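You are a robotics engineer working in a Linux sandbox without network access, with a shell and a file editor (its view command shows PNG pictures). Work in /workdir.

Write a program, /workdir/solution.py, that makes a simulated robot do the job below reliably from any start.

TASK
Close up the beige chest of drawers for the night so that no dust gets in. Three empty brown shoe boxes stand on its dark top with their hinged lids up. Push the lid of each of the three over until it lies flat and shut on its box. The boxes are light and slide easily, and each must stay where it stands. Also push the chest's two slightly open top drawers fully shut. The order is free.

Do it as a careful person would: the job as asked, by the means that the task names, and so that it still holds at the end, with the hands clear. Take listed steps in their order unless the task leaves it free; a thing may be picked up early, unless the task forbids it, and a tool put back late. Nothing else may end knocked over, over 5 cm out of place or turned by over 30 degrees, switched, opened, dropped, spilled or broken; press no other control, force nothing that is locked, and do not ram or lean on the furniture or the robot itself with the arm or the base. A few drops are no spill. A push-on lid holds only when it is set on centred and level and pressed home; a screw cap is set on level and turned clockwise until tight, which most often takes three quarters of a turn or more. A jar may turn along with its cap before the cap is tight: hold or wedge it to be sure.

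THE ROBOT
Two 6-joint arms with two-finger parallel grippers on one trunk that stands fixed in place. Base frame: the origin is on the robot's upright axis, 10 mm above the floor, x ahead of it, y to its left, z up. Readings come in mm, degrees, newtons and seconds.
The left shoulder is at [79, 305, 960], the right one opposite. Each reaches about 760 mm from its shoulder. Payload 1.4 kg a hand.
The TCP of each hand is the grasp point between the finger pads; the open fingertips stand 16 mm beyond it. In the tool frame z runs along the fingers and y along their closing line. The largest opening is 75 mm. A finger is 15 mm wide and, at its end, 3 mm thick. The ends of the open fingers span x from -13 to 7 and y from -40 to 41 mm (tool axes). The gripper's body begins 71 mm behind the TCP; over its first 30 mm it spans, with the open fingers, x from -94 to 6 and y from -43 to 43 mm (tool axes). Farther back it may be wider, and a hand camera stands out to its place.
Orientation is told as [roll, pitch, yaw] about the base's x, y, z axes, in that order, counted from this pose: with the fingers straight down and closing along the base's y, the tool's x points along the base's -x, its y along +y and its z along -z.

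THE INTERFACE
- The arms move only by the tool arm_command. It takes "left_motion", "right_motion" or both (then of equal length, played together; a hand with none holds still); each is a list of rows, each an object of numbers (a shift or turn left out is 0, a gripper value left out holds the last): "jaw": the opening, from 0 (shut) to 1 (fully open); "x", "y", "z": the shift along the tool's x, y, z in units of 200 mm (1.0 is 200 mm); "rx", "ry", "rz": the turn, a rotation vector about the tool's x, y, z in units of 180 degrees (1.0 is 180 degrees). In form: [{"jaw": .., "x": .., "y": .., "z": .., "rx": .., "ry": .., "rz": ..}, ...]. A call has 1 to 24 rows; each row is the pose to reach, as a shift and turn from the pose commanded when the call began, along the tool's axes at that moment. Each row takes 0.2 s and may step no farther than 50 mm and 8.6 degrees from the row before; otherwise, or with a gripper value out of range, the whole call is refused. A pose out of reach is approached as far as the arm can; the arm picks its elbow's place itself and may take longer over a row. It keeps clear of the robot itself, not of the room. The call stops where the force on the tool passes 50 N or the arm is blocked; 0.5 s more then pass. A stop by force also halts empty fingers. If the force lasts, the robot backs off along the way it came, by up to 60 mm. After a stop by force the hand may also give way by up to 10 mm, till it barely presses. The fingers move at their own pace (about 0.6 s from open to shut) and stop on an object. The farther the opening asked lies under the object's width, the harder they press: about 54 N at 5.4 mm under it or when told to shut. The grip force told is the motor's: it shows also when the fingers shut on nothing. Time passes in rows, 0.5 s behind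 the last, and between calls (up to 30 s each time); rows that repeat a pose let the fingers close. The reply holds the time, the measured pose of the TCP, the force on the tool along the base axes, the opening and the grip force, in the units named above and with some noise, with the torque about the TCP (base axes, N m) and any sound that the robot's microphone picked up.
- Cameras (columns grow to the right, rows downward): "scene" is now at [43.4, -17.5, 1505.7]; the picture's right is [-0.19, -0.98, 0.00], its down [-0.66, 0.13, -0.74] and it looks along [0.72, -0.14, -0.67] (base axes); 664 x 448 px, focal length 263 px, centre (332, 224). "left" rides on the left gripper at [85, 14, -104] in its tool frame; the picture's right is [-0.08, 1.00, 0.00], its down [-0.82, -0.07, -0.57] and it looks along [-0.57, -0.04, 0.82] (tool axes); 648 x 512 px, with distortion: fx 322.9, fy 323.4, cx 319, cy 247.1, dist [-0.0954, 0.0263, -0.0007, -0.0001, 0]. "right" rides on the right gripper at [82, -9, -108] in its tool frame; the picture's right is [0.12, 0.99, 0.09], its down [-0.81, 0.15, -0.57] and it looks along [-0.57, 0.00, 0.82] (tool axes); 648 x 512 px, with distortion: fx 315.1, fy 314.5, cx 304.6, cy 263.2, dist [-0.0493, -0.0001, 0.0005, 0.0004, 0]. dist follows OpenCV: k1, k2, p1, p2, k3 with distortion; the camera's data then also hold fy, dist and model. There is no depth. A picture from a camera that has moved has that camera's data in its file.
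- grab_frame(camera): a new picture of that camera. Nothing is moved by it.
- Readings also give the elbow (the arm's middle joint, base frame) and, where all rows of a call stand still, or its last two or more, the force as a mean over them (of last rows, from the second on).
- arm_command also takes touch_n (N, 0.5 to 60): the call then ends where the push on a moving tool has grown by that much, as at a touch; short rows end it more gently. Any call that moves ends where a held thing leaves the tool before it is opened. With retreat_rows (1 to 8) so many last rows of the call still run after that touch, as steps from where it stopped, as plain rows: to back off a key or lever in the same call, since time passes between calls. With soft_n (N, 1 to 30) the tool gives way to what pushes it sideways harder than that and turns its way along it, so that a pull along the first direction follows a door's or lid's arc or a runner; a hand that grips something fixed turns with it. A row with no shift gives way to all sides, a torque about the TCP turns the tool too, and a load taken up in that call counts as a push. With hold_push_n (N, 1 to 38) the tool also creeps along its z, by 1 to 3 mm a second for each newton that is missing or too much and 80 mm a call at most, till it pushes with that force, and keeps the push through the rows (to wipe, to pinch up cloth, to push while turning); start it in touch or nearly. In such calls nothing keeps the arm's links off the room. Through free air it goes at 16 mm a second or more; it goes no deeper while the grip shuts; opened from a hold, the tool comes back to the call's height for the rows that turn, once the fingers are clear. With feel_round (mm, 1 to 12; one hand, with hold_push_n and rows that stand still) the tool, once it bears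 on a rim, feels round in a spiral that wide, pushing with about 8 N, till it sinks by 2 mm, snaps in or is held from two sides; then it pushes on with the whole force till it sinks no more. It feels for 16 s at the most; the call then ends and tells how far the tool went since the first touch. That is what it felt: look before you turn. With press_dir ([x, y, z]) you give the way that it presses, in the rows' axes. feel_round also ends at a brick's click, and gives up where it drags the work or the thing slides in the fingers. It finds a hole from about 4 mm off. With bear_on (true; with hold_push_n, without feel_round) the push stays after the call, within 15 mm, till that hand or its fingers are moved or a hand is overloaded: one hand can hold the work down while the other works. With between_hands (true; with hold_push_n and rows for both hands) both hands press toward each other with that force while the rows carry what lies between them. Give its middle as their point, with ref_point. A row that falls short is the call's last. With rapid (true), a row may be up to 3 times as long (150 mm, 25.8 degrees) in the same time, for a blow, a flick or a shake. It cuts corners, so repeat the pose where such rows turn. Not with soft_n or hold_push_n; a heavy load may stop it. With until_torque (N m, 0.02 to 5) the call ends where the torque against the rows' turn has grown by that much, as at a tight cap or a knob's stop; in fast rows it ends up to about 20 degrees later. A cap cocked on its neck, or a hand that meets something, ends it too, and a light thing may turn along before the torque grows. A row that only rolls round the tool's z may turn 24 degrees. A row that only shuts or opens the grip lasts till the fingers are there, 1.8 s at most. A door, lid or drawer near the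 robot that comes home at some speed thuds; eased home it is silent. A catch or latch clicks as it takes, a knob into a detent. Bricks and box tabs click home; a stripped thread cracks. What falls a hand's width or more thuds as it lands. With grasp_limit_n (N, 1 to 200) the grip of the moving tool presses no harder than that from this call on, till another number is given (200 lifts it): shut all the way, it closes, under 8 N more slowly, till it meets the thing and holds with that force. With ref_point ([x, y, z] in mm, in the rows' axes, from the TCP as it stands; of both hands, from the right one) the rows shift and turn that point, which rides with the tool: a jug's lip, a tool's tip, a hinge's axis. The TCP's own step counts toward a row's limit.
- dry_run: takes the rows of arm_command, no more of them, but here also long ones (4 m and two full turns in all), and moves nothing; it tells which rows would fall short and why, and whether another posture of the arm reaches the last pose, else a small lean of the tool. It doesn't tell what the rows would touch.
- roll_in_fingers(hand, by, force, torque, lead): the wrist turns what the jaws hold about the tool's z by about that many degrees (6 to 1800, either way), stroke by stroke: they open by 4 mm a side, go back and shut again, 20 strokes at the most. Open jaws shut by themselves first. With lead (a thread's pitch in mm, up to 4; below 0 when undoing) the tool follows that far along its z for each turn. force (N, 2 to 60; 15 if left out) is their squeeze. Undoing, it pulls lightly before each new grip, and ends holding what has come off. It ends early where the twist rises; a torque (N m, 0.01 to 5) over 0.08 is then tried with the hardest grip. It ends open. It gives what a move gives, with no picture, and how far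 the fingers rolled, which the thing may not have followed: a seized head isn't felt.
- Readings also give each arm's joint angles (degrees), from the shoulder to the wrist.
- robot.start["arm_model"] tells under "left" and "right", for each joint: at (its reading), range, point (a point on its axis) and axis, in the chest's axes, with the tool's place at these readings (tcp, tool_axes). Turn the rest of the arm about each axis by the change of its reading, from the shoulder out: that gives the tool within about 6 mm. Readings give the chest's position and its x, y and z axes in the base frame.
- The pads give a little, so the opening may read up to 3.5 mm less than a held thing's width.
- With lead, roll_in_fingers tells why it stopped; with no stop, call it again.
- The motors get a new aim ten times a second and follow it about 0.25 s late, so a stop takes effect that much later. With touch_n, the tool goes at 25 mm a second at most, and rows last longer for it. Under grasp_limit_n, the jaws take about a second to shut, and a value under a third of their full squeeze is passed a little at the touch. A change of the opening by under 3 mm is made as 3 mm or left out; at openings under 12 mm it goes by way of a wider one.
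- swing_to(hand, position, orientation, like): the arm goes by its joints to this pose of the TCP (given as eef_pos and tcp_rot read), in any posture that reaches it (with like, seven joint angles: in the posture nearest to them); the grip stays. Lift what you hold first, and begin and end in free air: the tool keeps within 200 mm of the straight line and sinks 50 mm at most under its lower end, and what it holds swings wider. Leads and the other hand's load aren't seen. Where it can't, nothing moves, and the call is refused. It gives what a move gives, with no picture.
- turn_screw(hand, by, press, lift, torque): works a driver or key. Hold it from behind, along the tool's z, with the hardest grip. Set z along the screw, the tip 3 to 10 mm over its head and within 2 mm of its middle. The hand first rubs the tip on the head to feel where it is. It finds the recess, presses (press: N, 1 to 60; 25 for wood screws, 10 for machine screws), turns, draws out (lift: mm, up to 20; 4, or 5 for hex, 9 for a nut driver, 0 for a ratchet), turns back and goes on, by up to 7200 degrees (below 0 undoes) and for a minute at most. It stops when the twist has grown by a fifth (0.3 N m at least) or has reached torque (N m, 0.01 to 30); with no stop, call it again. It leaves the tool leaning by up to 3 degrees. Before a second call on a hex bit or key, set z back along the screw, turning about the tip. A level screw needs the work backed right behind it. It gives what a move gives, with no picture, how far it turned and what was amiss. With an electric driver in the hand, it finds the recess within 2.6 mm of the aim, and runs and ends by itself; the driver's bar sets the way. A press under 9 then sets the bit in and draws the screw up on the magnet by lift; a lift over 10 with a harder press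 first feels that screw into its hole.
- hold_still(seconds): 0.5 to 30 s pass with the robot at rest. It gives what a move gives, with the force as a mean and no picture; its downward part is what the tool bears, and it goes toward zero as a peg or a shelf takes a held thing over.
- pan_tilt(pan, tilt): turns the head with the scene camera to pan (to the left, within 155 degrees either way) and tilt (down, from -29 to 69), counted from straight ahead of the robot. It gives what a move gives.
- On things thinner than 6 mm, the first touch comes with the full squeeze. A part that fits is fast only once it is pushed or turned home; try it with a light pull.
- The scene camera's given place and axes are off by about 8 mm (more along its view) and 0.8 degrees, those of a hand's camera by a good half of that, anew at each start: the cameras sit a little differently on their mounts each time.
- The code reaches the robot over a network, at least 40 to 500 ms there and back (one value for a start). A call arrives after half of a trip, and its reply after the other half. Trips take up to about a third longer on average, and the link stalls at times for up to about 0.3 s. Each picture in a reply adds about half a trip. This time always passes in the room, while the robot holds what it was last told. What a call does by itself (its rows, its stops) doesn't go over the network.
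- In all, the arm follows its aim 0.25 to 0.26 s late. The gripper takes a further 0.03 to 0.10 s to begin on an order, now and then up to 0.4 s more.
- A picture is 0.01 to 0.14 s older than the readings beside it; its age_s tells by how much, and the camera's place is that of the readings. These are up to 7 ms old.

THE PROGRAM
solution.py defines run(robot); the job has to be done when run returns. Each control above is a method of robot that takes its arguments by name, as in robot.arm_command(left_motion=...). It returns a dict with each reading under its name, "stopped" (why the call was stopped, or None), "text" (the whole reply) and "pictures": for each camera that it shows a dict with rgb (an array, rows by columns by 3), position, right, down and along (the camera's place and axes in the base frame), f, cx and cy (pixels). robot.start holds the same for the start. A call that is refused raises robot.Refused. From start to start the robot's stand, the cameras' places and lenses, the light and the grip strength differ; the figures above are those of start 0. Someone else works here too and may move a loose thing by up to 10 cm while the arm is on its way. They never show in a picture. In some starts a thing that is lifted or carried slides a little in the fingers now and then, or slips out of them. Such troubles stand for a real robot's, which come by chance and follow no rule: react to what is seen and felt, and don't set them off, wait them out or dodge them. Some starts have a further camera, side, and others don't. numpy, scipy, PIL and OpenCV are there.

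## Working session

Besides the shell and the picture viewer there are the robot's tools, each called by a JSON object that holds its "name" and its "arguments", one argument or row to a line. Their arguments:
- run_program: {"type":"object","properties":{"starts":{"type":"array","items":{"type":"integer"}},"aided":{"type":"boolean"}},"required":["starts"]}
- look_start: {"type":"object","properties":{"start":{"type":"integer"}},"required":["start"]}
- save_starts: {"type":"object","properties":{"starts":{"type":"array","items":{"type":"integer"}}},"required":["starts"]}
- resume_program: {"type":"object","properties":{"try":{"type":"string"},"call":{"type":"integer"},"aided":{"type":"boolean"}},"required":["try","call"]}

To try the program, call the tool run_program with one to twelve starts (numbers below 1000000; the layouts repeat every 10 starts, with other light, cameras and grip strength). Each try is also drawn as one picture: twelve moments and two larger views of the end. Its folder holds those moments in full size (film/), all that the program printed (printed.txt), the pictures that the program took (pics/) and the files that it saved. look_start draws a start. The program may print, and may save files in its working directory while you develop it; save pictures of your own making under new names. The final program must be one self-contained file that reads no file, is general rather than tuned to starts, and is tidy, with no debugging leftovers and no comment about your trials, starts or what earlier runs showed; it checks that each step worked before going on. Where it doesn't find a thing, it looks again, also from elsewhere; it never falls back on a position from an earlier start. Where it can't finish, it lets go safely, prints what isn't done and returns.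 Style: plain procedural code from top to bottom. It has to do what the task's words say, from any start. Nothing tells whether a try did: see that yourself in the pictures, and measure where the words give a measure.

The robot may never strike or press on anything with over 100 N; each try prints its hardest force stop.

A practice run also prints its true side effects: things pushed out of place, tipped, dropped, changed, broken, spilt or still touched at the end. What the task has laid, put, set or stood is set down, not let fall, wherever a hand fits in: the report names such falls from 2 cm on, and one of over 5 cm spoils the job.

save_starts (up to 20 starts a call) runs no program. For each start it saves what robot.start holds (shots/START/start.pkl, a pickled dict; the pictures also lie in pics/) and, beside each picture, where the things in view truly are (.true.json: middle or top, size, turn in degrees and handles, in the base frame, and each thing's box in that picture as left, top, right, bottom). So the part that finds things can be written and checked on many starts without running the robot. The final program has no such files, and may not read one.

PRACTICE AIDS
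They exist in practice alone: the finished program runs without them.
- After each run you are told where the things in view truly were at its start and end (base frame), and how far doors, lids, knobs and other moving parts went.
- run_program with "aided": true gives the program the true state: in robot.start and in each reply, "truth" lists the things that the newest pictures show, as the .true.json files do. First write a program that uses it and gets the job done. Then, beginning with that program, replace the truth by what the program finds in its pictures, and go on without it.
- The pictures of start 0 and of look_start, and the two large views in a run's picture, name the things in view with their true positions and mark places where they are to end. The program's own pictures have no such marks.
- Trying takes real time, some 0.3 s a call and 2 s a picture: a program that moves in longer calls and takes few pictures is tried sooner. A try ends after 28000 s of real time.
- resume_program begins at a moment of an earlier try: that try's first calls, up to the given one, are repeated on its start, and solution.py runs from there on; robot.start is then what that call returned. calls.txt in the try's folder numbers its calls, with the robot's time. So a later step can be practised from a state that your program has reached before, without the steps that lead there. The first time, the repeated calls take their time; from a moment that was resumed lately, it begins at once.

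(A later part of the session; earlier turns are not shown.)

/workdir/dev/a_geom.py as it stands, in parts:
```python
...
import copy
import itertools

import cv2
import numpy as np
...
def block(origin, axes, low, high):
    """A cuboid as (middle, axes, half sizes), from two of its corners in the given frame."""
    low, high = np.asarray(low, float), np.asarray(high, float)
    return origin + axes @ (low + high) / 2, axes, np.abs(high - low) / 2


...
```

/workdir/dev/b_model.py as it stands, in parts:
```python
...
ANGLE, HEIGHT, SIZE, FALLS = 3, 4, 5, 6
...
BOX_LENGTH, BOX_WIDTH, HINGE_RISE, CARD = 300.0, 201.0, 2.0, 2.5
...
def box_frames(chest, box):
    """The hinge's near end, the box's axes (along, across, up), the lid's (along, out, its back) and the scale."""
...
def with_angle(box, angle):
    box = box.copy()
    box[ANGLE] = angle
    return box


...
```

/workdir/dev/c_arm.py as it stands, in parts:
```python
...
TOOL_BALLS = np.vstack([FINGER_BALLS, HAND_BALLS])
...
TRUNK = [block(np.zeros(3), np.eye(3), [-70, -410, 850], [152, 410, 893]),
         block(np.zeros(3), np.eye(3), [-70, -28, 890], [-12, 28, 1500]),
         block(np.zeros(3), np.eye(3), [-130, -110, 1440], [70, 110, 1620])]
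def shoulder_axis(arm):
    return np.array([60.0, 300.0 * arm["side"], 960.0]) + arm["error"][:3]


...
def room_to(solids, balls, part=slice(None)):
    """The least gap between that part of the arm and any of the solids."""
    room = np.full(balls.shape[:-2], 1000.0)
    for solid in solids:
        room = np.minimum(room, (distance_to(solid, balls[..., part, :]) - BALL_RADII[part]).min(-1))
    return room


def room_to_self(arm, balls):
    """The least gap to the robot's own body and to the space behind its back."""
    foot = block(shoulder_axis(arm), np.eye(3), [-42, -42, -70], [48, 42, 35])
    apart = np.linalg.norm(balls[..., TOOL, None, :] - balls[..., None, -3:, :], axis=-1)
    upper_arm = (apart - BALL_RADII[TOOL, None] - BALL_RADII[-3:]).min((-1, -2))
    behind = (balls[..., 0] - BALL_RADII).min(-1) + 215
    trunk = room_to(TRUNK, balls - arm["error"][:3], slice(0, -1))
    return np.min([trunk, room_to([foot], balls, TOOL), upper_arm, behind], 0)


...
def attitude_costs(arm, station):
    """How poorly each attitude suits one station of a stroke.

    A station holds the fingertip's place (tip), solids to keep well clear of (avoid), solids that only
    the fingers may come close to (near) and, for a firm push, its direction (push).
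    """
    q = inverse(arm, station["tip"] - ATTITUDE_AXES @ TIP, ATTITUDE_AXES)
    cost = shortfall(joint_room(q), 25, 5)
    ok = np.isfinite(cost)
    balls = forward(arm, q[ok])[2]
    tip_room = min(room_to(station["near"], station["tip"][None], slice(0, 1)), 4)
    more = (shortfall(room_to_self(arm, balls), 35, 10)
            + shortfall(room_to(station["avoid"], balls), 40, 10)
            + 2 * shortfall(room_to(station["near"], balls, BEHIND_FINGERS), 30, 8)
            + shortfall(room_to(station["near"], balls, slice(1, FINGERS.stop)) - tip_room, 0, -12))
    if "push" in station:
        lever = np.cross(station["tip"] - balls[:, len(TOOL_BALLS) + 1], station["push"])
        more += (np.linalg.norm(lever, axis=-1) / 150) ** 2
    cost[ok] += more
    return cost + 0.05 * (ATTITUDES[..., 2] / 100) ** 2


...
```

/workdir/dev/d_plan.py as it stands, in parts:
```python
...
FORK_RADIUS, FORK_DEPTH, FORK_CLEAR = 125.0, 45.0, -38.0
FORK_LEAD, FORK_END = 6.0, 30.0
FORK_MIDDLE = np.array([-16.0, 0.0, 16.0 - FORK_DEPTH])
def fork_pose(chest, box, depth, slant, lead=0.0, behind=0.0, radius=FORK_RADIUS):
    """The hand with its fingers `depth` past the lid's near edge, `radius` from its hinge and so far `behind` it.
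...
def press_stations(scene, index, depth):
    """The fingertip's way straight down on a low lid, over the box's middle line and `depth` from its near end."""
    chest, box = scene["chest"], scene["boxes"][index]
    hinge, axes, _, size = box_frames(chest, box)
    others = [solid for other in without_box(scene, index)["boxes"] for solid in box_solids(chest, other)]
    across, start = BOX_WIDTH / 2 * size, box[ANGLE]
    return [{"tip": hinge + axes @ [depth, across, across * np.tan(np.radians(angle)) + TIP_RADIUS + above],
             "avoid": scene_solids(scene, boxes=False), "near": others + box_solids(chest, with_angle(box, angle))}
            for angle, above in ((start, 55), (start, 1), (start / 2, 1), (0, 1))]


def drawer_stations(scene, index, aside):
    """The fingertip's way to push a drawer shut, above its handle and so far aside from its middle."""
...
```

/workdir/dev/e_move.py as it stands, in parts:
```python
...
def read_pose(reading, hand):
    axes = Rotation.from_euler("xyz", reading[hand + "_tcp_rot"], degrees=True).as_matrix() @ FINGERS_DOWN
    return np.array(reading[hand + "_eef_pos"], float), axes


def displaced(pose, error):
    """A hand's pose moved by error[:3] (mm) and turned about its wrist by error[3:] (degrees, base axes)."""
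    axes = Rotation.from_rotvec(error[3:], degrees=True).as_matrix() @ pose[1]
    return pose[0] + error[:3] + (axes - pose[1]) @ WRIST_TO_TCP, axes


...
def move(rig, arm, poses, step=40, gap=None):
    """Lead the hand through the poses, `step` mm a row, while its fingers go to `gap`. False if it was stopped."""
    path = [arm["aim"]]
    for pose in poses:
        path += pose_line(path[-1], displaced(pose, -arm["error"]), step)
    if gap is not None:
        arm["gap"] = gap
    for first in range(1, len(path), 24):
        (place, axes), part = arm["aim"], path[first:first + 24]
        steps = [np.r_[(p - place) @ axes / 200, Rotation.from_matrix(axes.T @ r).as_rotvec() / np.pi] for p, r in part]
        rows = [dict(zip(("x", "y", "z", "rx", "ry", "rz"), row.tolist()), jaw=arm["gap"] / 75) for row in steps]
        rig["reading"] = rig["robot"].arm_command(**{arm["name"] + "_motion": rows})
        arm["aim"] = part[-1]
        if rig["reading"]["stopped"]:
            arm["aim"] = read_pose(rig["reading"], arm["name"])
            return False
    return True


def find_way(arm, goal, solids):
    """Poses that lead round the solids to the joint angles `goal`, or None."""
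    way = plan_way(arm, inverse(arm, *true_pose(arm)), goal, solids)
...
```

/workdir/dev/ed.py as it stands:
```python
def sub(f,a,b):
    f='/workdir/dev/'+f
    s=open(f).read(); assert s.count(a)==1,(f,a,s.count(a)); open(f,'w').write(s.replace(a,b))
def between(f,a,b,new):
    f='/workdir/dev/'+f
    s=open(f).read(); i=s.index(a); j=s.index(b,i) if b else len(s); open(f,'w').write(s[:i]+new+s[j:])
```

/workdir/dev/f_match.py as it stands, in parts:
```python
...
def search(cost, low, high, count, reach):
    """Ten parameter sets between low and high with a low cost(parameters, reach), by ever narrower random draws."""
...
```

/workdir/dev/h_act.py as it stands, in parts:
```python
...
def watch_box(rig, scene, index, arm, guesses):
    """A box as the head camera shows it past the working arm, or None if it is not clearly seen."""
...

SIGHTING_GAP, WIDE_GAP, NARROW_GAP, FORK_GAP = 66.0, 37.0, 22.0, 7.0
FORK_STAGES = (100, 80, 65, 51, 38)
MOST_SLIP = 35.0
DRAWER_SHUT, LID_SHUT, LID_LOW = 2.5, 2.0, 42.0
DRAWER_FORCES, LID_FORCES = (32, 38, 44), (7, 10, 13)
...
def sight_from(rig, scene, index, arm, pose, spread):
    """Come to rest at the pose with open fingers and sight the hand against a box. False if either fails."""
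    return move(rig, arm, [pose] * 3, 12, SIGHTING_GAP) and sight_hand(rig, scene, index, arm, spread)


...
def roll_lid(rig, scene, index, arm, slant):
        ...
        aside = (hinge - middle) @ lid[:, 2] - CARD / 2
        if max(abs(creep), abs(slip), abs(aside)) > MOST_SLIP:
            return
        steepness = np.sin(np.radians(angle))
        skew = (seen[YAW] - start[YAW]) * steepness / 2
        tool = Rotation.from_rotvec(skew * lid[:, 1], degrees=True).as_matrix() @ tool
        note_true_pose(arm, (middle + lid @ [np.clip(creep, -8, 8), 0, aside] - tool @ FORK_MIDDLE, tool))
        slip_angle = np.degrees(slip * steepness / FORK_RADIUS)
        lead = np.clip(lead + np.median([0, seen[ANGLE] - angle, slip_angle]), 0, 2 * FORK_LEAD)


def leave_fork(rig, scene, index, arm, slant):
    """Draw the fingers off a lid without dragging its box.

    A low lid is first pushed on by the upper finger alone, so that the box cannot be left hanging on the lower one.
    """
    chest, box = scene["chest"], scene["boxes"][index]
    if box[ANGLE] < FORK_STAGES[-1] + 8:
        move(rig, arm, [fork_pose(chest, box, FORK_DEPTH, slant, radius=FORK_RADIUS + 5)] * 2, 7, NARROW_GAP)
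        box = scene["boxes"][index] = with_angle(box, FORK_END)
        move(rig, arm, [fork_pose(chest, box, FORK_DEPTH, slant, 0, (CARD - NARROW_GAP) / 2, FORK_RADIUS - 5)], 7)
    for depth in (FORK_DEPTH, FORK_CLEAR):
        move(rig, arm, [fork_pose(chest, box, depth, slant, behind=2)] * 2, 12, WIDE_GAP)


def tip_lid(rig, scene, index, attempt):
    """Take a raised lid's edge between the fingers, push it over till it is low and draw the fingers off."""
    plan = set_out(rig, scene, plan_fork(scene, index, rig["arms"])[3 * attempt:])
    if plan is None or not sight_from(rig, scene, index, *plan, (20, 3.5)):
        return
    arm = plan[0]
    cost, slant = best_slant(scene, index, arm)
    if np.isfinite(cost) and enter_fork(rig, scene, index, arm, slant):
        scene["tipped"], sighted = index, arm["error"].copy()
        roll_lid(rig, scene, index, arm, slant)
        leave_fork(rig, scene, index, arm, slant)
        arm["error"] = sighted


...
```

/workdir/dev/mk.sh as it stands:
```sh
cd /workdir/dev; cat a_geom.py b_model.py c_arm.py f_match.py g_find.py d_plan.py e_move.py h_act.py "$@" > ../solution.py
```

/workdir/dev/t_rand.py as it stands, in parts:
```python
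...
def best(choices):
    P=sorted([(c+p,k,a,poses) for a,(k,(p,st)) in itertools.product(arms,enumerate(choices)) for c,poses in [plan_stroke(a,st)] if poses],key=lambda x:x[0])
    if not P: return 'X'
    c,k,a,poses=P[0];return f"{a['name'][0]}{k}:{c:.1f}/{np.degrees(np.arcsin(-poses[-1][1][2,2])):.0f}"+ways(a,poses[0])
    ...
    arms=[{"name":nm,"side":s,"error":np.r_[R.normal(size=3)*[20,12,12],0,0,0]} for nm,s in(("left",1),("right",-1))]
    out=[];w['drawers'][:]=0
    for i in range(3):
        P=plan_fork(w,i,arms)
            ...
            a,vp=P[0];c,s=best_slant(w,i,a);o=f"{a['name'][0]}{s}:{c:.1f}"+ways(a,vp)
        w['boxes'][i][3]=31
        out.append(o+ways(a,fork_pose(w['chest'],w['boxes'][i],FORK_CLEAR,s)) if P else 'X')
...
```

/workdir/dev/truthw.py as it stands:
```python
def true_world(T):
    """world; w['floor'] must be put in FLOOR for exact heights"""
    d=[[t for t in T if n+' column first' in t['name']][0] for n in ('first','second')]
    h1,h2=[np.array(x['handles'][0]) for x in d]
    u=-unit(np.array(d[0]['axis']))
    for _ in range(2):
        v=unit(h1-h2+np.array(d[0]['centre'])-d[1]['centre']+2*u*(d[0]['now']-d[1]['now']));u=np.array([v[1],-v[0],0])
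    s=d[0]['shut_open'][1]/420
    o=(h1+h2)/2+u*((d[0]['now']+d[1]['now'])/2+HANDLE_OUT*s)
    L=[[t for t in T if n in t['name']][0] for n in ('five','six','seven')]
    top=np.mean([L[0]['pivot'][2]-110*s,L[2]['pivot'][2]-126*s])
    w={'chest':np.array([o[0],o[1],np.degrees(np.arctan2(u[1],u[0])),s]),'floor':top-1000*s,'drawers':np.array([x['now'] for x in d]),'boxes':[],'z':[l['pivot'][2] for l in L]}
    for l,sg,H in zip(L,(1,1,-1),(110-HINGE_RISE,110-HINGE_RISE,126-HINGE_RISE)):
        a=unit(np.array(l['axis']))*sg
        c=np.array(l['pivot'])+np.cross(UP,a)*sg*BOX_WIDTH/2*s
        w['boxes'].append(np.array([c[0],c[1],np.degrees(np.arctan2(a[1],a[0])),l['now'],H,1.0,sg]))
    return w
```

```bash
cd /workdir/dev; python - <<'E'
from ed import *
sub('a_geom.py','import itertools\n','import itertools\nimport re\n')
sub('e_move.py','''`step` mm a row, while its fingers go to `gap`. False if it was stopped."""''','''`step` mm a row, while its fingers go to `gap`. False if it ended early."""''')
sub('e_move.py','''        arm["aim"] = part[-1]
        if rig["reading"]["stopped"]:
            arm["aim"] = read_pose(rig["reading"], arm["name"])
            return False
''','''        if rig["reading"]["stopped"]:
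            arm["aim"] = read_pose(rig["reading"], arm["name"])
            return False
        if fell_short := re.search(r"out of reach\\D*(\\d+)", rig["reading"]["text"]):
            arm["aim"] = part[:int(fell_short[1])][-1]
            return False
        arm["aim"] = part[-1]
''')
sub('c_arm.py','''    """The least gap to the robot's own body and to the space behind its back."""
''','''    """The least gap to the robot's own body, to its other arm at rest and to the space behind its back."""
    other_arm = block(np.zeros(3), np.diag([1, -arm["side"], 1]), [0, 215, 890], [125, 720, 1340])
''')
sub('c_arm.py','room_to(TRUNK, balls - arm','room_to(TRUNK + [other_arm], balls - arm')
sub('c_arm.py','''        lever = np.cross(station["tip"] - balls[:, len(TOOL_BALLS) + 1], station["push"])
        more += (np.linalg.norm(lever, axis=-1) / 150) ** 2
''','''        for joint, easy_lever in ((balls[:, len(TOOL_BALLS) + 1], 150), (shoulder_axis(arm), 800)):
            more += (np.linalg.norm(np.cross(station["tip"] - joint, station["push"]), axis=-1) / easy_lever) ** 2
''')
sub('d_plan.py','FORK_LEAD, FORK_END = 6.0, 30.0','FORK_LEAD, FORK_END = 6.0, 15.0')
sub('d_plan.py','''    """The fingertip's way straight down on a low lid, over the box's middle line and `depth` from its near end."""''','''    """The fingertip's way straight down on a low lid, a little beyond its middle line and `depth` from its near end."""''')
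sub('d_plan.py','across, start = BOX_WIDTH / 2 * size','across, start = 0.6 * BOX_WIDTH * size')
sub('h_act.py','SIGHTING_GAP, WIDE_GAP, NARROW_GAP, FORK_GAP = 66.0, 37.0, 22.0, 7.0','OPEN_GAP, WIDE_GAP, NARROW_GAP, LOOSE_GAP, FORK_GAP = 66.0, 37.0, 22.0, 16.0, 7.0')
sub('h_act.py','12, SIGHTING_GAP)','12, OPEN_GAP)')
sub('h_act.py','LID_LOW = 2.5, 2.0, 42.0','LID_LOW = 2.5, 2.0, 33.0')
sub('h_act.py','slip_angle]), 0, 2 * FORK_LEAD)','slip_angle]) / 2, 0, 2 * FORK_LEAD)')
between('h_act.py','def leave_fork','def tip_lid','''def lower_lid(rig, scene, index, arm, slant):
    """Push the lid on with the upper finger alone, as far as the lower one has room, and note where it got to."""
    chest, box, play = scene["chest"], scene["boxes"][index], (LOOSE_GAP - CARD) / 2
    move(rig, arm, [fork_pose(chest, box, FORK_DEPTH, slant, radius=FORK_RADIUS + 8)] * 2, 7, LOOSE_GAP)
    move(rig, arm, [fork_pose(chest, with_angle(box, FORK_END), FORK_DEPTH, slant, behind=-play)], 7)
    hinge, axes, _, _ = box_frames(chest, box)
    place, tool = displaced(read_pose(rig["reading"], arm["name"]), arm["error"])
    _, across, up = (place + tool @ FORK_MIDDLE - hinge) @ axes
    scene["boxes"][index] = with_angle(box, np.degrees(np.arctan2(up + play, across)))


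def leave_fork(rig, scene, index, arm, slant, gap):
    """Open the fingers to this gap and draw them off the lid, and farther still if the box is seen to have followed."""
    chest, box = scene["chest"], scene["boxes"][index]
    for depth in (FORK_DEPTH, FORK_CLEAR):
        move(rig, arm, [fork_pose(chest, box, depth, slant, behind=(gap - WIDE_GAP) / 3)] * 2, 12, gap)
    along = np.r_[box_frames(chest, box)[1][:2, 0], np.zeros(5)]
    seen = watch_box(rig, scene, index, arm, [box - dragged * along for dragged in (0, 20, 40, 60)])
    if seen is not None and (box - seen) @ along > 10:
        scene["boxes"][index] = seen
        move(rig, arm, [fork_pose(chest, seen, FORK_CLEAR, slant)], 12)
    arm["gap"] = WIDE_GAP


''')
sub('h_act.py','''        leave_fork(rig, scene, index, arm, slant)
''','''        rolled = scene["boxes"][index][ANGLE] < FORK_STAGES[-1] + 8
        if rolled:
            lower_lid(rig, scene, index, arm, slant)
        leave_fork(rig, scene, index, arm, slant, OPEN_GAP if rolled else WIDE_GAP)
''')
sub('t_rand.py',"w['boxes'][i][3]=31","w['boxes'][i][3]=22")
sub('t_rand.py',"    out=[];w['drawers'][:]=0\n","""    out=[];E=[a['error'] for a in arms]
    for a in arms: a['error']=np.zeros(6)
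    for i in range(2):
        out.append(best([(abs(x)/400,drawer_stations(w,i,x)) for x in(0,-110,110,-180,180)]));w['drawers'][i]=0
    for a,e in zip(arms,E): a['error']=e
""")
E
grep -h "out of reach" ../runs/*/trace.txt | cut -c1-200 | head; nproc; sh mk.sh truthw.py z_log.py; for s in 1 2 3; do OMP_NUM_THREADS=1 python t_rand.py $s 30 > r$s.txt & done; wait; cat r1.txt r2.txt r3.txt
```

```text
   ! REACH ["left hand out of reach, approached as far as the arm can: row 24 (row 24: the arm can't take that pose from this posture; short by 11.0 mm and 1.0 degrees)"] ['left hand out of reach, app
   ! REACH ["left hand out of reach, approached as far as the arm can: row 2 (row 2: the arm can't take that pose from this posture; short by 22.0 mm and 3.0 degrees)"] ['left hand out of reach, appro
   ! REACH ['left hand out of reach, approached as far as the arm can: row 8 (row 8: the arm would meet the other arm; short by 6.0 mm and 1.0 degrees)'] ['left hand out of reach, approached as far as
   ! REACH ['left hand out of reach, approached as far as the arm can: row 13 (row 13: joint 4 at its end (1 is at the shoulder); short by 6.0 mm and 2.0 degrees)'] ['left hand out of reach, approache
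2
28 0.95 l1:1.8/12 r2:1.6/12 l0:0.0 l0:0.0 r0:0.0 l1:0.7/28 r2:1.2/20 r1:0.7/28 [ 16.   4. -16.] [18.  5. -6.]
30 1.0 l0:1.8/12 r3:2.7/12 l0:0.0 r0:0.8 r0:0.3 l1:0.7/28 r0:0.7/44 r0:0.5/44 [12.  4.  4.] [ 1.  7. -9.]
27 1.03 r0:1.4/4 r0:1.4/4 r0:0.0 r0:0.0 r-10:0.1 r2:1.2/20 r1:0.8/28 r2:1.2/20 [-10.   7.   0.] [-6. -9. -3.]
47 1.03 r0:1.4/4 r0:1.4/4 r-10:0.1 r0:0.1 r-10:0.1 r2:1.4/20 r1:0.8/28 r2:1.2/20 [ 0. -3. 16.] [ 20. -33. -23.]
17 1.03 r0:1.4/4 r0:1.4/4 r-10:0.1 r10:0.4 r-10:0.1 r1:1.1/28 r1:0.7/28 r1:1.0/36 [-8.  3.  3.] [ 42. -13.  -5.]
32 0.96 l2:2.5/12 r1:4.7/20 l0:0.4 l-10:0.6 l0:0.5 l0:0.3/36 l0:0.3/44 l0:0.4/36 [41.  8.  8.] [-10. -20.   2.]
bad 0
50 0.92 l4:3.3/12 r2:6.1/20 l0:0.0 l0:0.0 r10:0.9 l0:0.4/44 r0:0.3/44 r0:0.3/44 [-10.  -5. -29.] [36. 14. -4.]
15 0.93 l2:1.9/12 l2:4.5/20 l0:0.0 l10:0.3 l-10:0.2 l0:0.4/44 l0:0.3/36 l0:0.5/36 [15.  3. -7.] [20. -4. -4.]
40 0.92 l4:3.3/12 r2:6.1/20 l10:0.2 l0:0.0 r10:0.6 l0:0.3/44 r0:0.4/44 r0:0.3/44 [ 9. -1.  7.] [-12.   2. -11.]
40 0.92 l4:3.3/12 r2:6.1/20 l10:0.3 l0:0.0 r10:1.2 l0:0.3/44 r0:0.4/44 r0:0.3/44 [17.  2.  4.] [  8. -12.   9.]
13 0.97 l0:2.4/12 l2:5.5/20 l0:0.0 l10:0.4 l-10:0.4 l0:0.6/44 l0:0.4/44 r1:0.7/36 [-33. -21. -18.] [17.  2. 13.]
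28 0.95 l1:1.8/12 r2:1.6/12 l0:0.0 l0:0.0 r0:0.0 l0:0.6/44 l2:1.2/28 r1:0.7/28 [14.  3.  3.] [ -3.  10. -14.]
bad 0
48 0.95 l1:1.8/12 r2:1.6/12 l0:0.0 r0:0.0 r0:0.0 l2:1.1/20 r2:1.4/20 r1:0.8/28 [-51.   5.  -7.] [ -9.  -3. -24.]
5 0.93 l2:1.9/12 l2:4.5/20 l0:0.0 l10:0.7 l-10:0.2 l0:0.3/44 l0:0.3/44 l0:0.4/36 [ -5. -10.  40.] [ 5. -4. -3.]
39 0.96 l4:3.3/20 r2:3.6/20 l10:0.2 r0:0.1 r0:0.2 l0:0.4/44 r1:0.8/28 r0:0.4/36 [-21.  -5.   6.] [-5. 11. -2.]
35 0.93 l2:1.9/12 l2:4.5/20 l0:0.0 l10:0.4 l-10:0.2 l0:0.4/44 l0:0.3/36 l0:0.6/36 [ 0. 19.  7.] [-10.  -2.   6.]
14 0.96 l0:1.1/12 l2:2.2/12 l0:0.0 l0:0.1 l0:0.2 l1:0.7/28 l1:0.6/28 l2:1.1/20 [-5. -3. 12.] [-18.  -4.  11.]
28 0.95 l1:1.8/12 r2:1.6/12 l0:0.0 l0:0.0 r0:0.0 l0:0.6/44 l2:1.2/28 r2:1.2/20 [12.  1.  8.] [-57.  12. -12.]
bad 0
```

{"name": "run_program", "arguments": {
  "starts": [3777,3999,41,26,48,3222],
  "aided": true
}}

```text
start 3777: the program ran to its end; ended at 298 s after 145 calls; force stops 0; side effects: none; picture: runs/033_start3777/film.png
truly, at the start (base frame, mm): size thirty-five praia box lid middle [594.0, -130.0, 1263.0], turned to 91.8 degrees (shut 0.0, open 165.0); size thirty-seven praia box lid middle [583.0, -514.0, 1277.0], turned to 80.1 degrees (shut 0.0, open 165.0); size thirty-six praia box lid middle [600.0, -424.0, 1263.0], turned to 91.1 degrees (shut 0.0, open 165.0); insole chest second column first drawer middle [579.0, -568.0, 854.0], slid to 61.5 (shut 0.0, open 431.0); insole chest first column first drawer middle [593.0, -68.0, 854.0], slid to 61.5 (shut 0.0, open 431.0); shoe box middle [576.0, -592.0, 1091.0], turned -5.0 degrees; shoe box middle [594.0, -323.0, 1083.0], turned -176.0 degrees; insole middle [560.0, -445.0, 797.0], turned 179.0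 degrees; insole middle [557.0, -568.0, 797.0], turned 179.0 degrees; insole middle [574.0, 55.0, 797.0], turned 180.0 degrees; shoe box middle [601.0, -27.0, 1083.0], turned 176.0 degrees
truly, at the end (base frame, mm): size thirty-five praia box lid middle [606.0, -3.0, 1137.0], turned to -0.0 degrees (shut 0.0, open 165.0); size thirty-seven praia box lid middle [584.0, -619.0, 1153.0], turned to -0.0 degrees (shut 0.0, open 165.0); size thirty-six praia box lid middle [598.0, -299.0, 1137.0], turned to -0.0 degrees (shut 0.0, open 165.0); insole chest second column first drawer middle [641.0, -570.0, 854.0], slid to -0.0 (shut 0.0, open 431.0); insole chest first column first drawer middle [654.0, -70.0, 854.0], slid to -0.0 (shut 0.0, open 431.0)
truly, parts that move: size thirty-five praia box lid turns from 0 (shut) to 165 (open) degrees: 91.8 at the start, -0 to 91.8 on the way, -0 at the end; size thirty-seven praia box lid turns from 0 (shut) to 165 (open) degrees: 80.1 at the start, -0 to 80.1 on the way, -0 at the end; size thirty-six praia box lid turns from 0 (shut) to 165 (open) degrees: 91.1 at the start, -0 to 91.1 on the way, -0 at the end; insole chest second column first drawer slides from 0 (shut) to 431 (open) mm: 61.5 at the start, -0 to 61.5 on the way, -0 at the end; insole chest first column first drawer slides from 0 (shut) to 431 (open) mm: 61.5 at the start, -0 to 61.5 on the way, -0 at the end; insole chest first column second drawer slides from 0 (shut) to 431 (open) mm: 0 at the start, 0 to 0 on the way, 0 at the end; insole chest second column second drawer slides from 0 (shut) to 431 (open) mm: 0 at the start, 0 to 0 on the way, 0 at the end
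END [-0. -0.] [-0. -0. -0.] moved [ 5.8  7.3 11. ] yaw [-3.5 -2.3  3.4]

start 3999: the program ran to its end; ended at 294 s after 145 calls; force stops 0; side effects: none; picture: runs/033_start3999/film.png
truly, at the start (base frame, mm): size thirty-five praia box lid middle [574.0, 206.0, 1171.0], turned to 89.9 degrees (shut 0.0, open 165.0); size thirty-seven praia box lid middle [572.0, -143.0, 1186.0], turned to 93.0 degrees (shut 0.0, open 165.0); size thirty-six praia box lid middle [584.0, -89.0, 1169.0], turned to 101.8 degrees (shut 0.0, open 165.0); insole chest second column first drawer middle [579.0, -206.0, 789.0], slid to 57.4 (shut 0.0, open 402.0); insole chest first column first drawer middle [575.0, 260.0, 789.0], slid to 57.4 (shut 0.0, open 402.0); insole middle [559.0, -322.0, 736.0], turned -177.0 degrees; shoe box middle [578.0, -241.0, 1011.0], turned 4.0 degrees; insole middle [558.0, -207.0, 736.0], turned -179.0 degrees; shoe box middle [573.0, 299.0, 1003.0], turned -180.0 degrees; insole middle [557.0, -92.0, 736.0], turned -178.0 degrees; insole middle [553.0, 375.0, 736.0], turned -178.0 degrees
truly, at the end (base frame, mm): size thirty-five praia box lid middle [576.0, 318.0, 1053.0], turned to -0.0 degrees (shut 0.0, open 165.0); size thirty-seven praia box lid middle [590.0, -260.0, 1068.0], turned to -0.0 degrees (shut 0.0, open 165.0); size thirty-six praia box lid middle [586.0, 47.0, 1053.0], turned to -0.0 degrees (shut 0.0, open 165.0); insole chest second column first drawer middle [636.0, -206.0, 789.0], slid to -0.0 (shut 0.0, open 402.0); insole chest first column first drawer middle [632.0, 261.0, 789.0], slid to -0.0 (shut 0.0, open 402.0)
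truly, parts that move: size thirty-five praia box lid turns from 0 (shut) to 165 (open) degrees: 89.9 at the start, -0 to 89.9 on the way, -0 at the end; size thirty-seven praia box lid turns from 0 (shut) to 165 (open) degrees: 93 at the start, -0 to 93 on the way, -0 at the end; size thirty-six praia box lid turns from 0 (shut) to 165 (open) degrees: 101.8 at the start, -0 to 101.8 on the way, -0 at the end; insole chest second column first drawer slides from 0 (shut) to 402 (open) mm: 57.4 at the start, -0 to 57.4 on the way, -0 at the end; insole chest first column first drawer slides from 0 (shut) to 402 (open) mm: 57.4 at the start, -0 to 57.4 on the way, -0 at the end; insole chest first column second drawer slides from 0 (shut) to 402 (open) mm: 0 at the start, 0 to 0 on the way, 0 at the end; insole chest second column second drawer slides from 0 (shut) to 402 (open) mm: 0 at the start, 0 to 0 on the way, 0 at the end
END [-0. -0.] [-0. -0. -0.] moved [3.  4.4 8.8] yaw [-2.3 -1.7  4. ]

start 41: the program ran to its end; ended at 305 s after 148 calls; force stops 0; side effects: none; picture: runs/033_start41/film.png
truly, at the start (base frame, mm): size thirty-five praia box lid middle [610.0, 347.0, 1176.0], turned to 97.0 degrees (shut 0.0, open 165.0); size thirty-seven praia box lid middle [581.0, 21.0, 1192.0], turned to 87.6 degrees (shut 0.0, open 165.0); size thirty-six praia box lid middle [569.0, 92.0, 1177.0], turned to 96.0 degrees (shut 0.0, open 165.0); insole chest second column first drawer middle [557.0, -43.0, 796.0], slid to 57.3 (shut 0.0, open 401.0); insole chest first column first drawer middle [612.0, 419.0, 796.0], slid to 57.3 (shut 0.0, open 401.0); shoe box middle [591.0, 195.0, 1010.0], turned 168.0 degrees; shoe box middle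 [620.0, 453.0, 1010.0], turned 174.0 degrees; soda crystals tub middle [583.0, -324.0, 1018.0], turned 29.0 degrees; lid middle [583.0, -324.0, 1077.0], turned 29.0 degrees; insole middle [578.0, 308.0, 743.0], turned 172.0 degrees; insole chest third column first drawer middle [558.0, -513.0, 796.0], slid to 0.0 (shut 0.0, open 401.0); insole middle [592.0, 422.0, 743.0], turned 172.0 degrees; insole middle [550.0, 73.0, 743.0], turned 174.0 degrees; shoe box middle [564.0, -65.0, 1017.0], turned -11.0 degrees
truly, at the end (base frame, mm): size thirty-five praia box lid middle [618.0, 453.0, 1060.0], turned to -0.0 degrees (shut 0.0, open 165.0); size thirty-seven praia box lid middle [561.0, -68.0, 1075.0], turned to -0.0 degrees (shut 0.0, open 165.0); size thirty-six praia box lid middle [585.0, 216.0, 1060.0], turned to -0.0 degrees (shut 0.0, open 165.0); insole chest second column first drawer middle [614.0, -50.0, 796.0], slid to -0.0 (shut 0.0, open 401.0); insole chest first column first drawer middle [669.0, 413.0, 796.0], slid to -0.0 (shut 0.0, open 401.0); shoe last middle [-346.0, 482.0, 1022.0], turned -97.0 degrees; shoe last middle [-346.0, 484.0, 1112.0], turned 83.0 degrees
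truly, parts that move: size thirty-five praia box lid turns from 0 (shut) to 165 (open) degrees: 97 at the start, -0 to 97 on the way, -0 at the end; size thirty-seven praia box lid turns from 0 (shut) to 165 (open) degrees: 87.6 at the start, -0 to 87.6 on the way, -0 at the end; size thirty-six praia box lid turns from 0 (shut) to 165 (open) degrees: 96 at the start, -0 to 96 on the way, -0 at the end; insole chest second column first drawer slides from 0 (shut) to 401 (open) mm: 57.3 at the start, -0 to 57.3 on the way, -0 at the end; insole chest first column first drawer slides from 0 (shut) to 401 (open) mm: 57.3 at the start, -0 to 57.3 on the way, -0 at the end; insole chest third column first drawer slides from 0 (shut) to 401 (open) mm: 0 at the start, 0 to 0 on the way, 0 at the end; insole chest first column second drawer slides from 0 (shut) to 401 (open) mm: 0 at the start, 0 to 0 on the way, 0 at the end; insole chest second column second drawer slides from 0 (shut) to 401 (open) mm: 0 at the start, 0 to 0 on the way, 0 at the end
END [-0. -0.] [-0. -0. -0.] moved [18.2 12.1 14.2] yaw [-4.7 -5.4  2.9]

start 26: the program ran to its end; ended at 291 s after 140 calls; force stops 1, the hardest at 50 N; side effects: none; picture: runs/033_start26/film.png
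truly, at the start (base frame, mm): size thirty-five praia box lid middle [548.0, 464.0, 1143.0], turned to 87.1 degrees (shut 0.0, open 165.0); size thirty-seven praia box lid middle [552.0, 93.0, 1156.0], turned to 79.9 degrees (shut 0.0, open 165.0); size thirty-six praia box lid middle [553.0, 193.0, 1143.0], turned to 85.5 degrees (shut 0.0, open 165.0); insole chest second column first drawer middle [559.0, 55.0, 775.0], slid to 55.4 (shut 0.0, open 388.0); insole chest first column first drawer middle [544.0, 506.0, 775.0], slid to 55.4 (shut 0.0, open 388.0); shoe box middle [542.0, 548.0, 982.0], turned -176.0 degrees; insole chest third column first drawer middle [629.0, -393.0, 775.0], slid to 0.0 (shut 0.0, open 388.0); insole middle [542.0, -56.0, 724.0], turned -175.0 degrees; shoe box middle [551.0, 274.0, 982.0], turned -178.0 degrees; shoe box middle [561.0, 23.0, 989.0], turned 8.0 degrees; insole middle [524.0, 505.0, 724.0], turned -179.0 degrees; insole middle [528.0, 394.0, 724.0], turned -179.0 degrees; insole middle [521.0, 616.0, 724.0], turned -177.0 degrees; insole middle [539.0, 55.0, 724.0], turned -177.0 degrees
truly, at the end (base frame, mm): size thirty-five praia box lid middle [549.0, 574.0, 1030.0], turned to -0.0 degrees (shut 0.0, open 165.0); size thirty-seven praia box lid middle [573.0, -2.0, 1045.0], turned to -0.0 degrees (shut 0.0, open 165.0); size thirty-six praia box lid middle [560.0, 293.0, 1030.0], turned to -0.0 degrees (shut 0.0, open 165.0); insole chest second column first drawer middle [614.0, 57.0, 775.0], slid to -0.0 (shut 0.0, open 388.0); insole chest first column first drawer middle [599.0, 507.0, 775.0], slid to -0.0 (shut 0.0, open 388.0)
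truly, parts that move: size thirty-five praia box lid turns from 0 (shut) to 165 (open) degrees: 87.1 at the start, -0 to 87.1 on the way, -0 at the end; size thirty-seven praia box lid turns from 0 (shut) to 165 (open) degrees: 79.9 at the start, -0 to 79.9 on the way, -0 at the end; size thirty-six praia box lid turns from 0 (shut) to 165 (open) degrees: 85.5 at the start, -0 to 85.5 on the way, -0 at the end; insole chest second column first drawer slides from 0 (shut) to 388 (open) mm: 55.4 at the start, -0 to 55.4 on the way, -0 at the end; insole chest first column first drawer slides from 0 (shut) to 388 (open) mm: 55.4 at the start, -0 to 55.4 on the way, -0 at the end; insole chest third column first drawer slides from 0 (shut) to 388 (open) mm: 0 at the start, 0 to 0 on the way, 0 at the end; insole chest first column second drawer slides from 0 (shut) to 388 (open) mm: 0 at the start, 0 to 0 on the way, 0 at the end; insole chest second column second drawer slides from 0 (shut) to 388 (open) mm: 0 at the start, 0 to 0 on the way, 0 at the end
END [-0. -0.] [-0. -0. -0.] moved [12.6  8.9 10.8] yaw [-3.4 -4.6  4. ]

start 48: the program ran to its end; ended at 348 s after 150 calls; force stops 0; side effects: none; picture: runs/033_start48/film.png
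truly, at the start (base frame, mm): size thirty-five praia box lid middle [659.0, 182.0, 1172.0], turned to 86.0 degrees (shut 0.0, open 165.0); size thirty-seven praia box lid middle [648.0, -153.0, 1186.0], turned to 100.1 degrees (shut 0.0, open 165.0); size thirty-six praia box lid middle [646.0, -102.0, 1172.0], turned to 96.0 degrees (shut 0.0, open 165.0); insole chest second column first drawer middle [652.0, -240.0, 794.0], slid to 56.8 (shut 0.0, open 398.0); insole chest first column first drawer middle [659.0, 222.0, 794.0], slid to 56.8 (shut 0.0, open 398.0); insole middle [630.0, -353.0, 742.0], turned -178.0 degrees; insole middle [632.0, -240.0, 742.0], turned -180.0 degrees; shoe box middle [649.0, -265.0, 1014.0], turned 1.0 degrees; insole middle [641.0, 336.0, 742.0], turned -180.0 degrees; shoe box middle [662.0, 266.0, 1006.0], turned 178.0 degrees; insole middle [639.0, 223.0, 742.0], turned 178.0 degrees; insole middle [634.0, -126.0, 742.0], turned -180.0 degrees; insole middle [637.0, 109.0, 742.0], turned 178.0 degrees; water bottle middle [669.0, -498.0, 1056.0], turned -118.0 degrees
truly, at the end (base frame, mm): size thirty-five praia box lid middle [666.0, 299.0, 1056.0], turned to -0.0 degrees (shut 0.0, open 165.0); size thirty-seven praia box lid middle [650.0, -280.0, 1071.0], turned to -0.0 degrees (shut 0.0, open 165.0); size thirty-six praia box lid middle [665.0, 21.0, 1056.0], turned to -0.0 degrees (shut 0.0, open 165.0); insole chest second column first drawer middle [709.0, -241.0, 794.0], slid to -0.0 (shut 0.0, open 398.0); insole chest first column first drawer middle [716.0, 222.0, 794.0], slid to -0.0 (shut 0.0, open 398.0)
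truly, parts that move: size thirty-five praia box lid turns from 0 (shut) to 165 (open) degrees: 86 at the start, -0 to 86 on the way, -0 at the end; size thirty-seven praia box lid turns from 0 (shut) to 165 (open) degrees: 100.1 at the start, -0 to 100.1 on the way, -0 at the end; size thirty-six praia box lid turns from 0 (shut) to 165 (open) degrees: 96 at the start, -0 to 96 on the way, -0 at the end; insole chest second column first drawer slides from 0 (shut) to 398 (open) mm: 56.8 at the start, -0 to 56.8 on the way, -0 at the end; insole chest first column first drawer slides from 0 (shut) to 398 (open) mm: 56.8 at the start, -0 to 56.8 on the way, -0 at the end; insole chest first column second drawer slides from 0 (shut) to 398 (open) mm: 0 at the start, 0 to 0 on the way, 0 at the end; insole chest second column second drawer slides from 0 (shut) to 398 (open) mm: 0 at the start, 0 to 0 on the way, 0 at the end; insole chest third column first drawer slides from 0 (shut) to 398 (open) mm: 0 at the start, 0 to 0 on the way, 0 at the end
END [-0. -0.] [-0. -0. -0.] moved [15.3  3.2  2.2] yaw [-6.3 -2.4  2.9]

start 3222: the program ran to its end; ended at 302 s after 143 calls; force stops 0; side effects: none; picture: runs/033_start3222/film.png
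truly, at the start (base frame, mm): size thirty-five praia box lid middle [520.0, 433.0, 1185.0], turned to 97.0 degrees (shut 0.0, open 165.0); size thirty-seven praia box lid middle [552.0, 96.0, 1201.0], turned to 93.0 degrees (shut 0.0, open 165.0); size thirty-six praia box lid middle [552.0, 184.0, 1185.0], turned to 85.3 degrees (shut 0.0, open 165.0); insole chest second column first drawer middle [537.0, 28.0, 803.0], slid to 57.5 (shut 0.0, open 403.0); insole chest first column first drawer middle [517.0, 495.0, 803.0], slid to 57.5 (shut 0.0, open 403.0); shoe box middle [514.0, 540.0, 1018.0], turned -177.0 degrees; water bottle middle [507.0, -216.0, 1068.0], turned -121.0 degrees; lid middle [507.0, -216.0, 1167.0], turned -121.0 degrees; insole middle [496.0, 494.0, 750.0], turned -179.0 degrees; insole middle [492.0, 609.0, 750.0], turned -176.0 degrees; insole chest third column first drawer middle [614.0, -437.0, 803.0], slid to 0.0 (shut 0.0, open 403.0)
truly, at the end (base frame, mm): size thirty-five praia box lid middle [513.0, 559.0, 1068.0], turned to -0.0 degrees (shut 0.0, open 165.0); size thirty-seven praia box lid middle [543.0, -11.0, 1083.0], turned to -0.0 degrees (shut 0.0, open 165.0); size thirty-six praia box lid middle [545.0, 293.0, 1068.0], turned to -0.0 degrees (shut 0.0, open 165.0); insole chest second column first drawer middle [594.0, 30.0, 803.0], slid to -0.0 (shut 0.0, open 403.0); insole chest first column first drawer middle [575.0, 498.0, 803.0], slid to -0.0 (shut 0.0, open 403.0); shoe box middle [513.0, 541.0, 1018.0], turned -179.0 degrees
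truly, parts that move: size thirty-five praia box lid turns from 0 (shut) to 165 (open) degrees: 97 at the start, -0 to 97 on the way, -0 at the end; size thirty-seven praia box lid turns from 0 (shut) to 165 (open) degrees: 93 at the start, -0 to 93 on the way, -0 at the end; size thirty-six praia box lid turns from 0 (shut) to 165 (open) degrees: 85.3 at the start, -0 to 85.3 on the way, -0 at the end; insole chest second column first drawer slides from 0 (shut) to 403 (open) mm: 57.5 at the start, -0 to 57.5 on the way, -0 at the end; insole chest first column first drawer slides from 0 (shut) to 403 (open) mm: 57.5 at the start, -0 to 57.5 on the way, -0 at the end; insole chest third column first drawer slides from 0 (shut) to 403 (open) mm: 0 at the start, 0 to 0 on the way, 0 at the end; insole chest first column second drawer slides from 0 (shut) to 403 (open) mm: 0 at the start, 0 to 0 on the way, 0 at the end; insole chest second column second drawer slides from 0 (shut) to 403 (open) mm: 0 at the start, 0 to 0 on the way, 0 at the end
END [-0. -0.] [-0. -0. -0.] moved [ 2.5 16.5 10. ] yaw [-2.9 -3.5  0.6]
```

```bash
cd /workdir/dev; python brief2.py '033_*'; grep -B8 -A5 'force' ../runs/033_start26/trace.txt | cut -c1-260
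```

```text
## 033_start26
 ! arm_command stopped in row 13 (right hand): the force on the tool passed its limit at 50 N (the readings are from after the stop); the commanded pose is now the measur
tip_lid 0 0 l 87°(0,0,0) S97[-8,9,-4] S99 78°(-2,-2,-2) 69°(-6,10,-5) 54°(-1,9,-3) 40°(2,8,-2) 40°(2,10,-2) 18°(2,14,-3) 18°(3,17,-3) 
tip_lid 1 0 l 86°(0,0,0) S92[-2,-7,0] S94 77°(0,-5,-1) 67°(-5,11,-4) 53°(-2,11,-4) 40°(-2,7,-3) 40°(-2,10,-4) 19°(-2,11,-5) 19°(2,14,-5) 
tip_lid 2 0 r 80°(0,0,0) S96[24,-5,-13] S99 66°(-3,-3,2) 53°(-2,3,2) 38°(1,6,2) 37°(0,12,3) 19°(-3,18,4) 19°(0,19,4) 
press_lid 0 0 l 18°(3,17,-3) -0°(4,17,-3) 
press_lid 1 0 l 19°(2,14,-5) -0°(2,14,-5) 
press_lid 2 0 l 19°(0,19,4) 1°(-1,19,4) -0°(0,19,4) 
## 033_start3222
tip_lid 0 0 l 97°(0,0,0) S98[6,-4,-2] S99 97°(0,2,0) 82°(0,13,-3) 67°(-1,5,-2)^3 54°(-2,3,-2)^6 40°(-3,4,-2)^6 40°(-4,2,-2) 15°(-3,2,-2) 15°(-4,9,-3) 15°(-6,10,-3) 
tip_lid 1 0 l 85°(0,0,0) S96[5,-10,-2] S97 85°(0,6,-1) 74°(-2,-7,1) 61°(-1,-11,0) 55°(-7,16,-4) 40°(0,11,-3) 40°(0,15,-4) 17°(0,15,-4) 17°(4,16,-4) 17°(5,16,-4) 
tip_lid 2 0 l 93°(0,0,0) S94[6,-10,2] S95 93°(1,-10,-2) 81°(-3,-5,2) 69°(-5,11,4) 53°(0,4,2) wNone 36°(-1,-15,-1) 34°(-1,-15,-1) 19°(-1,-15,-1) 19°(-3,-8,1) 
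press_lid 0 0 l 15°(-6,10,-3) -0°(-6,10,-3) 
press_lid 1 0 l 17°(5,16,-4) -0°(10,15,-4) 
press_lid 2 0 l 19°(-3,-8,1) -0°(-3,-8,1) 
## 033_start3777
tip_lid 0 0 r 92°(0,0,0) S94[2,0,-1] S88 92°(0,-4,1) 81°(-2,2,-2) 68°(-4,12,-4) 54°(-1,8,-2) 40°(-2,7,-2)^2 40°(-2,10,-3) 19°(-2,11,-3) 19°(-2,15,-4) 19°(-4,15,-4) 
tip_lid 1 0 r 91°(0,0,0) S94[0,-1,-2] S92 77°(0,-6,-1) 69°(-4,14,-4) 53°(0,11,-3) 38°(0,7,-2) 38°(0,8,-2) 17°(0,8,-2) 17°(1,11,-2) 
tip_lid 2 0 r 80°(0,0,0) S92[-2,-8,-2] S98 80°(0,-3,-1) 69°(-2,4,2) 54°(-1,4,2) 40°(0,6,2) 40°(0,8,2) 18°(0,13,3) 18°(2,16,3) 18°(3,16,3) 
press_lid 0 0 r 19°(-4,15,-4) -0°(-4,15,-4) 
press_lid 1 0 r 17°(1,11,-2) -0°(1,11,-2) 
press_lid 2 0 r 18°(3,16,3) -0°(3,16,3) 
## 033_start3999
tip_lid 0 0 l 90°(0,0,0) S97[-13,6,3] S97 82°(-1,7,-2) 67°(-1,6,-2) 52°(-3,7,-2) 39°(-2,7,-2) 18°(-2,7,-2) 18°(-1,7,-2) 
tip_lid 1 0 r 102°(0,0,0) S93[13,0,-5] S96 83°(-2,6,-4) 66°(-1,7,-3) 52°(0,6,-2) 37°(0,5,-2) 18°(0,5,-2) 18°(0,6,-2) 18°(1,6,-2) 
tip_lid 2 0 r 93°(0,0,0) S91[8,0,-1] S99 93°(0,-1,-1) 79°(1,-6,1) 61°(-2,-8,1) 50°(-4,3,2) 40°(-6,7,3) 40°(-5,9,4) 18°(-4,10,4) 18°(-2,14,4) 18°(-2,13,4) 
press_lid 0 0 l 18°(-1,7,-2) -0°(-1,7,-2) 
press_lid 1 0 l 18°(1,6,-2) -0°(1,6,-2) 
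press_lid 2 0 r 18°(-2,13,4) -0°(2,12,4) 
## 033_start41
tip_lid 0 0 l 97°(0,0,0) S94[12,4,-2] S99 97°(0,-2,0) 76°(-12,-10,-4) 65°(-11,-4,-4)^11 48°(-12,-2,-4)^12 35°(-11,4,-5)^18 32°(-12,-5,-5)^3 15°(-13,-7,-5) 15°(-12,-6,-5) 
tip_lid 1 0 l 96°(0,0,0) S96[11,-10,-2] S96 74°(-7,-11,-1) 67°(-18,9,-5) 46°(-20,-1,-2)^4 34°(-15,0,-2)^7 34°(-17,15,-5)^3 23°(-20,16,-5) 
tip_lid 2 0 l 88°(0,0,0) S93[11,-4,-5] S97 88°(0,-2,-1) 78°(-6,-11,2) 70°(-6,2,2)^16 wNone 52°(-6,2,2)^16 wNone 40°(-6,4,2)^19 wNone 40°(-10,-6,4) 16°(-10,-6,4) 16°(-9,-6,3) 
press_lid 0 0 l 15°(-12,-6,-5) -0°(-12,-6,-5) 
press_lid 1 0 l 23°(-20,16,-5) -0°(-20,16,-5) 
press_lid 2 0 l 16°(-9,-6,3) -0°(-9,-6,3) 
## 033_start48
tip_lid 0 0 l 86°(0,0,0) S96[-6,13,6] S99 75°(0,-7,1) 64°(-8,0,-1) 51°(-9,1,-2) 44°(-11,17,-5) 43°(-12,22,-5) 20°(-10,26,-6) 20°(-6,33,-7) 20°(-8,31,-6) 
tip_lid 1 0 l 96°(0,0,0) S94[-7,-3,4] S99 96°(0,6,-1) 80°(-3,3,-1) 64°(-2,-1,-1) 48°(-3,-3,-1) 40°(-5,3,-2) 40°(-5,4,-2) 20°(-6,7,-2) 20°(-1,9,-2) 20°(-1,8,-2) 
tip_lid 2 0 r 100°(0,0,0) S96[14,5,-15] S99 100°(0,-3,-1) 73°(-2,-19,1) 70°(-6,16,5) 46°(-6,-12,0) 39°(-7,-4,2) 39°(-6,-3,2) 18°(-6,0,2) 18°(-5,5,3) 
press_lid 0 0 l 20°(-8,31,-6) -0°(-8,31,-6) 
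press_lid 1 0 l 20°(-1,8,-2) -0°(-1,8,-2) 
press_lid 2 0 r 18°(-5,5,3) -0°(-5,5,3) 
   mv out -0.0 gap 0.0 F [-10.7  -3.    2.7] lag [-11.5  -0.5  -1.5] [-66.  44.   0. 133. -67.  35.  83.]
   mv out -0.0 gap 0.0 F [-28.1  -0.8  -2.4] lag [-40.6  12.3 -22.4] [-65.  45.   0. 133. -68.  34.  83.]
   mv out -0.0 gap 0.0 F [-31.4  -2.8   0. ] lag [-43.5  12.2 -23.2] [-65.  45.   0. 133. -68.  34.  83.]
   mv out -0.0 gap 0.0 F [ 3.4  0.4 -5.6] lag [ 1.5 -0.1 -3.3] [-80.  41.   0. 139. -58.  24.  70.]
= shut_drawer 0 left out -0.0
 look (array([ 0.2, 55.6]), array([87.7, 85.9, 80. ])) true (array([-0. , 55.4]), array([87.1, 85.5, 79.9]))
shut_drawer 1 0 t 44 out 55.4
   mv out 55.4 gap 0.0 F [ 2.1 -2.3 -1.9] lag [-1.7 -3.6 -3.8] [ 62.   8.   0. 150. -10. 135. -33.]
   ! arm_command stopped in row 13 (right hand): the force on the tool passed its limit at 50 N (the readings are from after the stop); the commanded pose is now the measured one thud
   mv out -0.0 gap 0.0 F [-1.3  1.   1.5] lag [0. 0. 0.] [ 54.  26.   0. 152. -56. 141. -55.]
   mv out -0.0 gap 0.0 F [ 1.7 -0.7 -4.5] lag [ 2.8 -5.  -1. ] [ 61.   8.   0. 150. -12. 136. -34.]
= shut_drawer 1 right out -0.0
 look (array([ 0.3, -0.5]), array([87.6, 85.9, 80. ])) true (array([-0., -0.]), array([87.1, 85.5, 79.9]))
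tip_lid 0 0 t 72 near [0. 0.] yaw 0.0 lid 87.1 up 0
```

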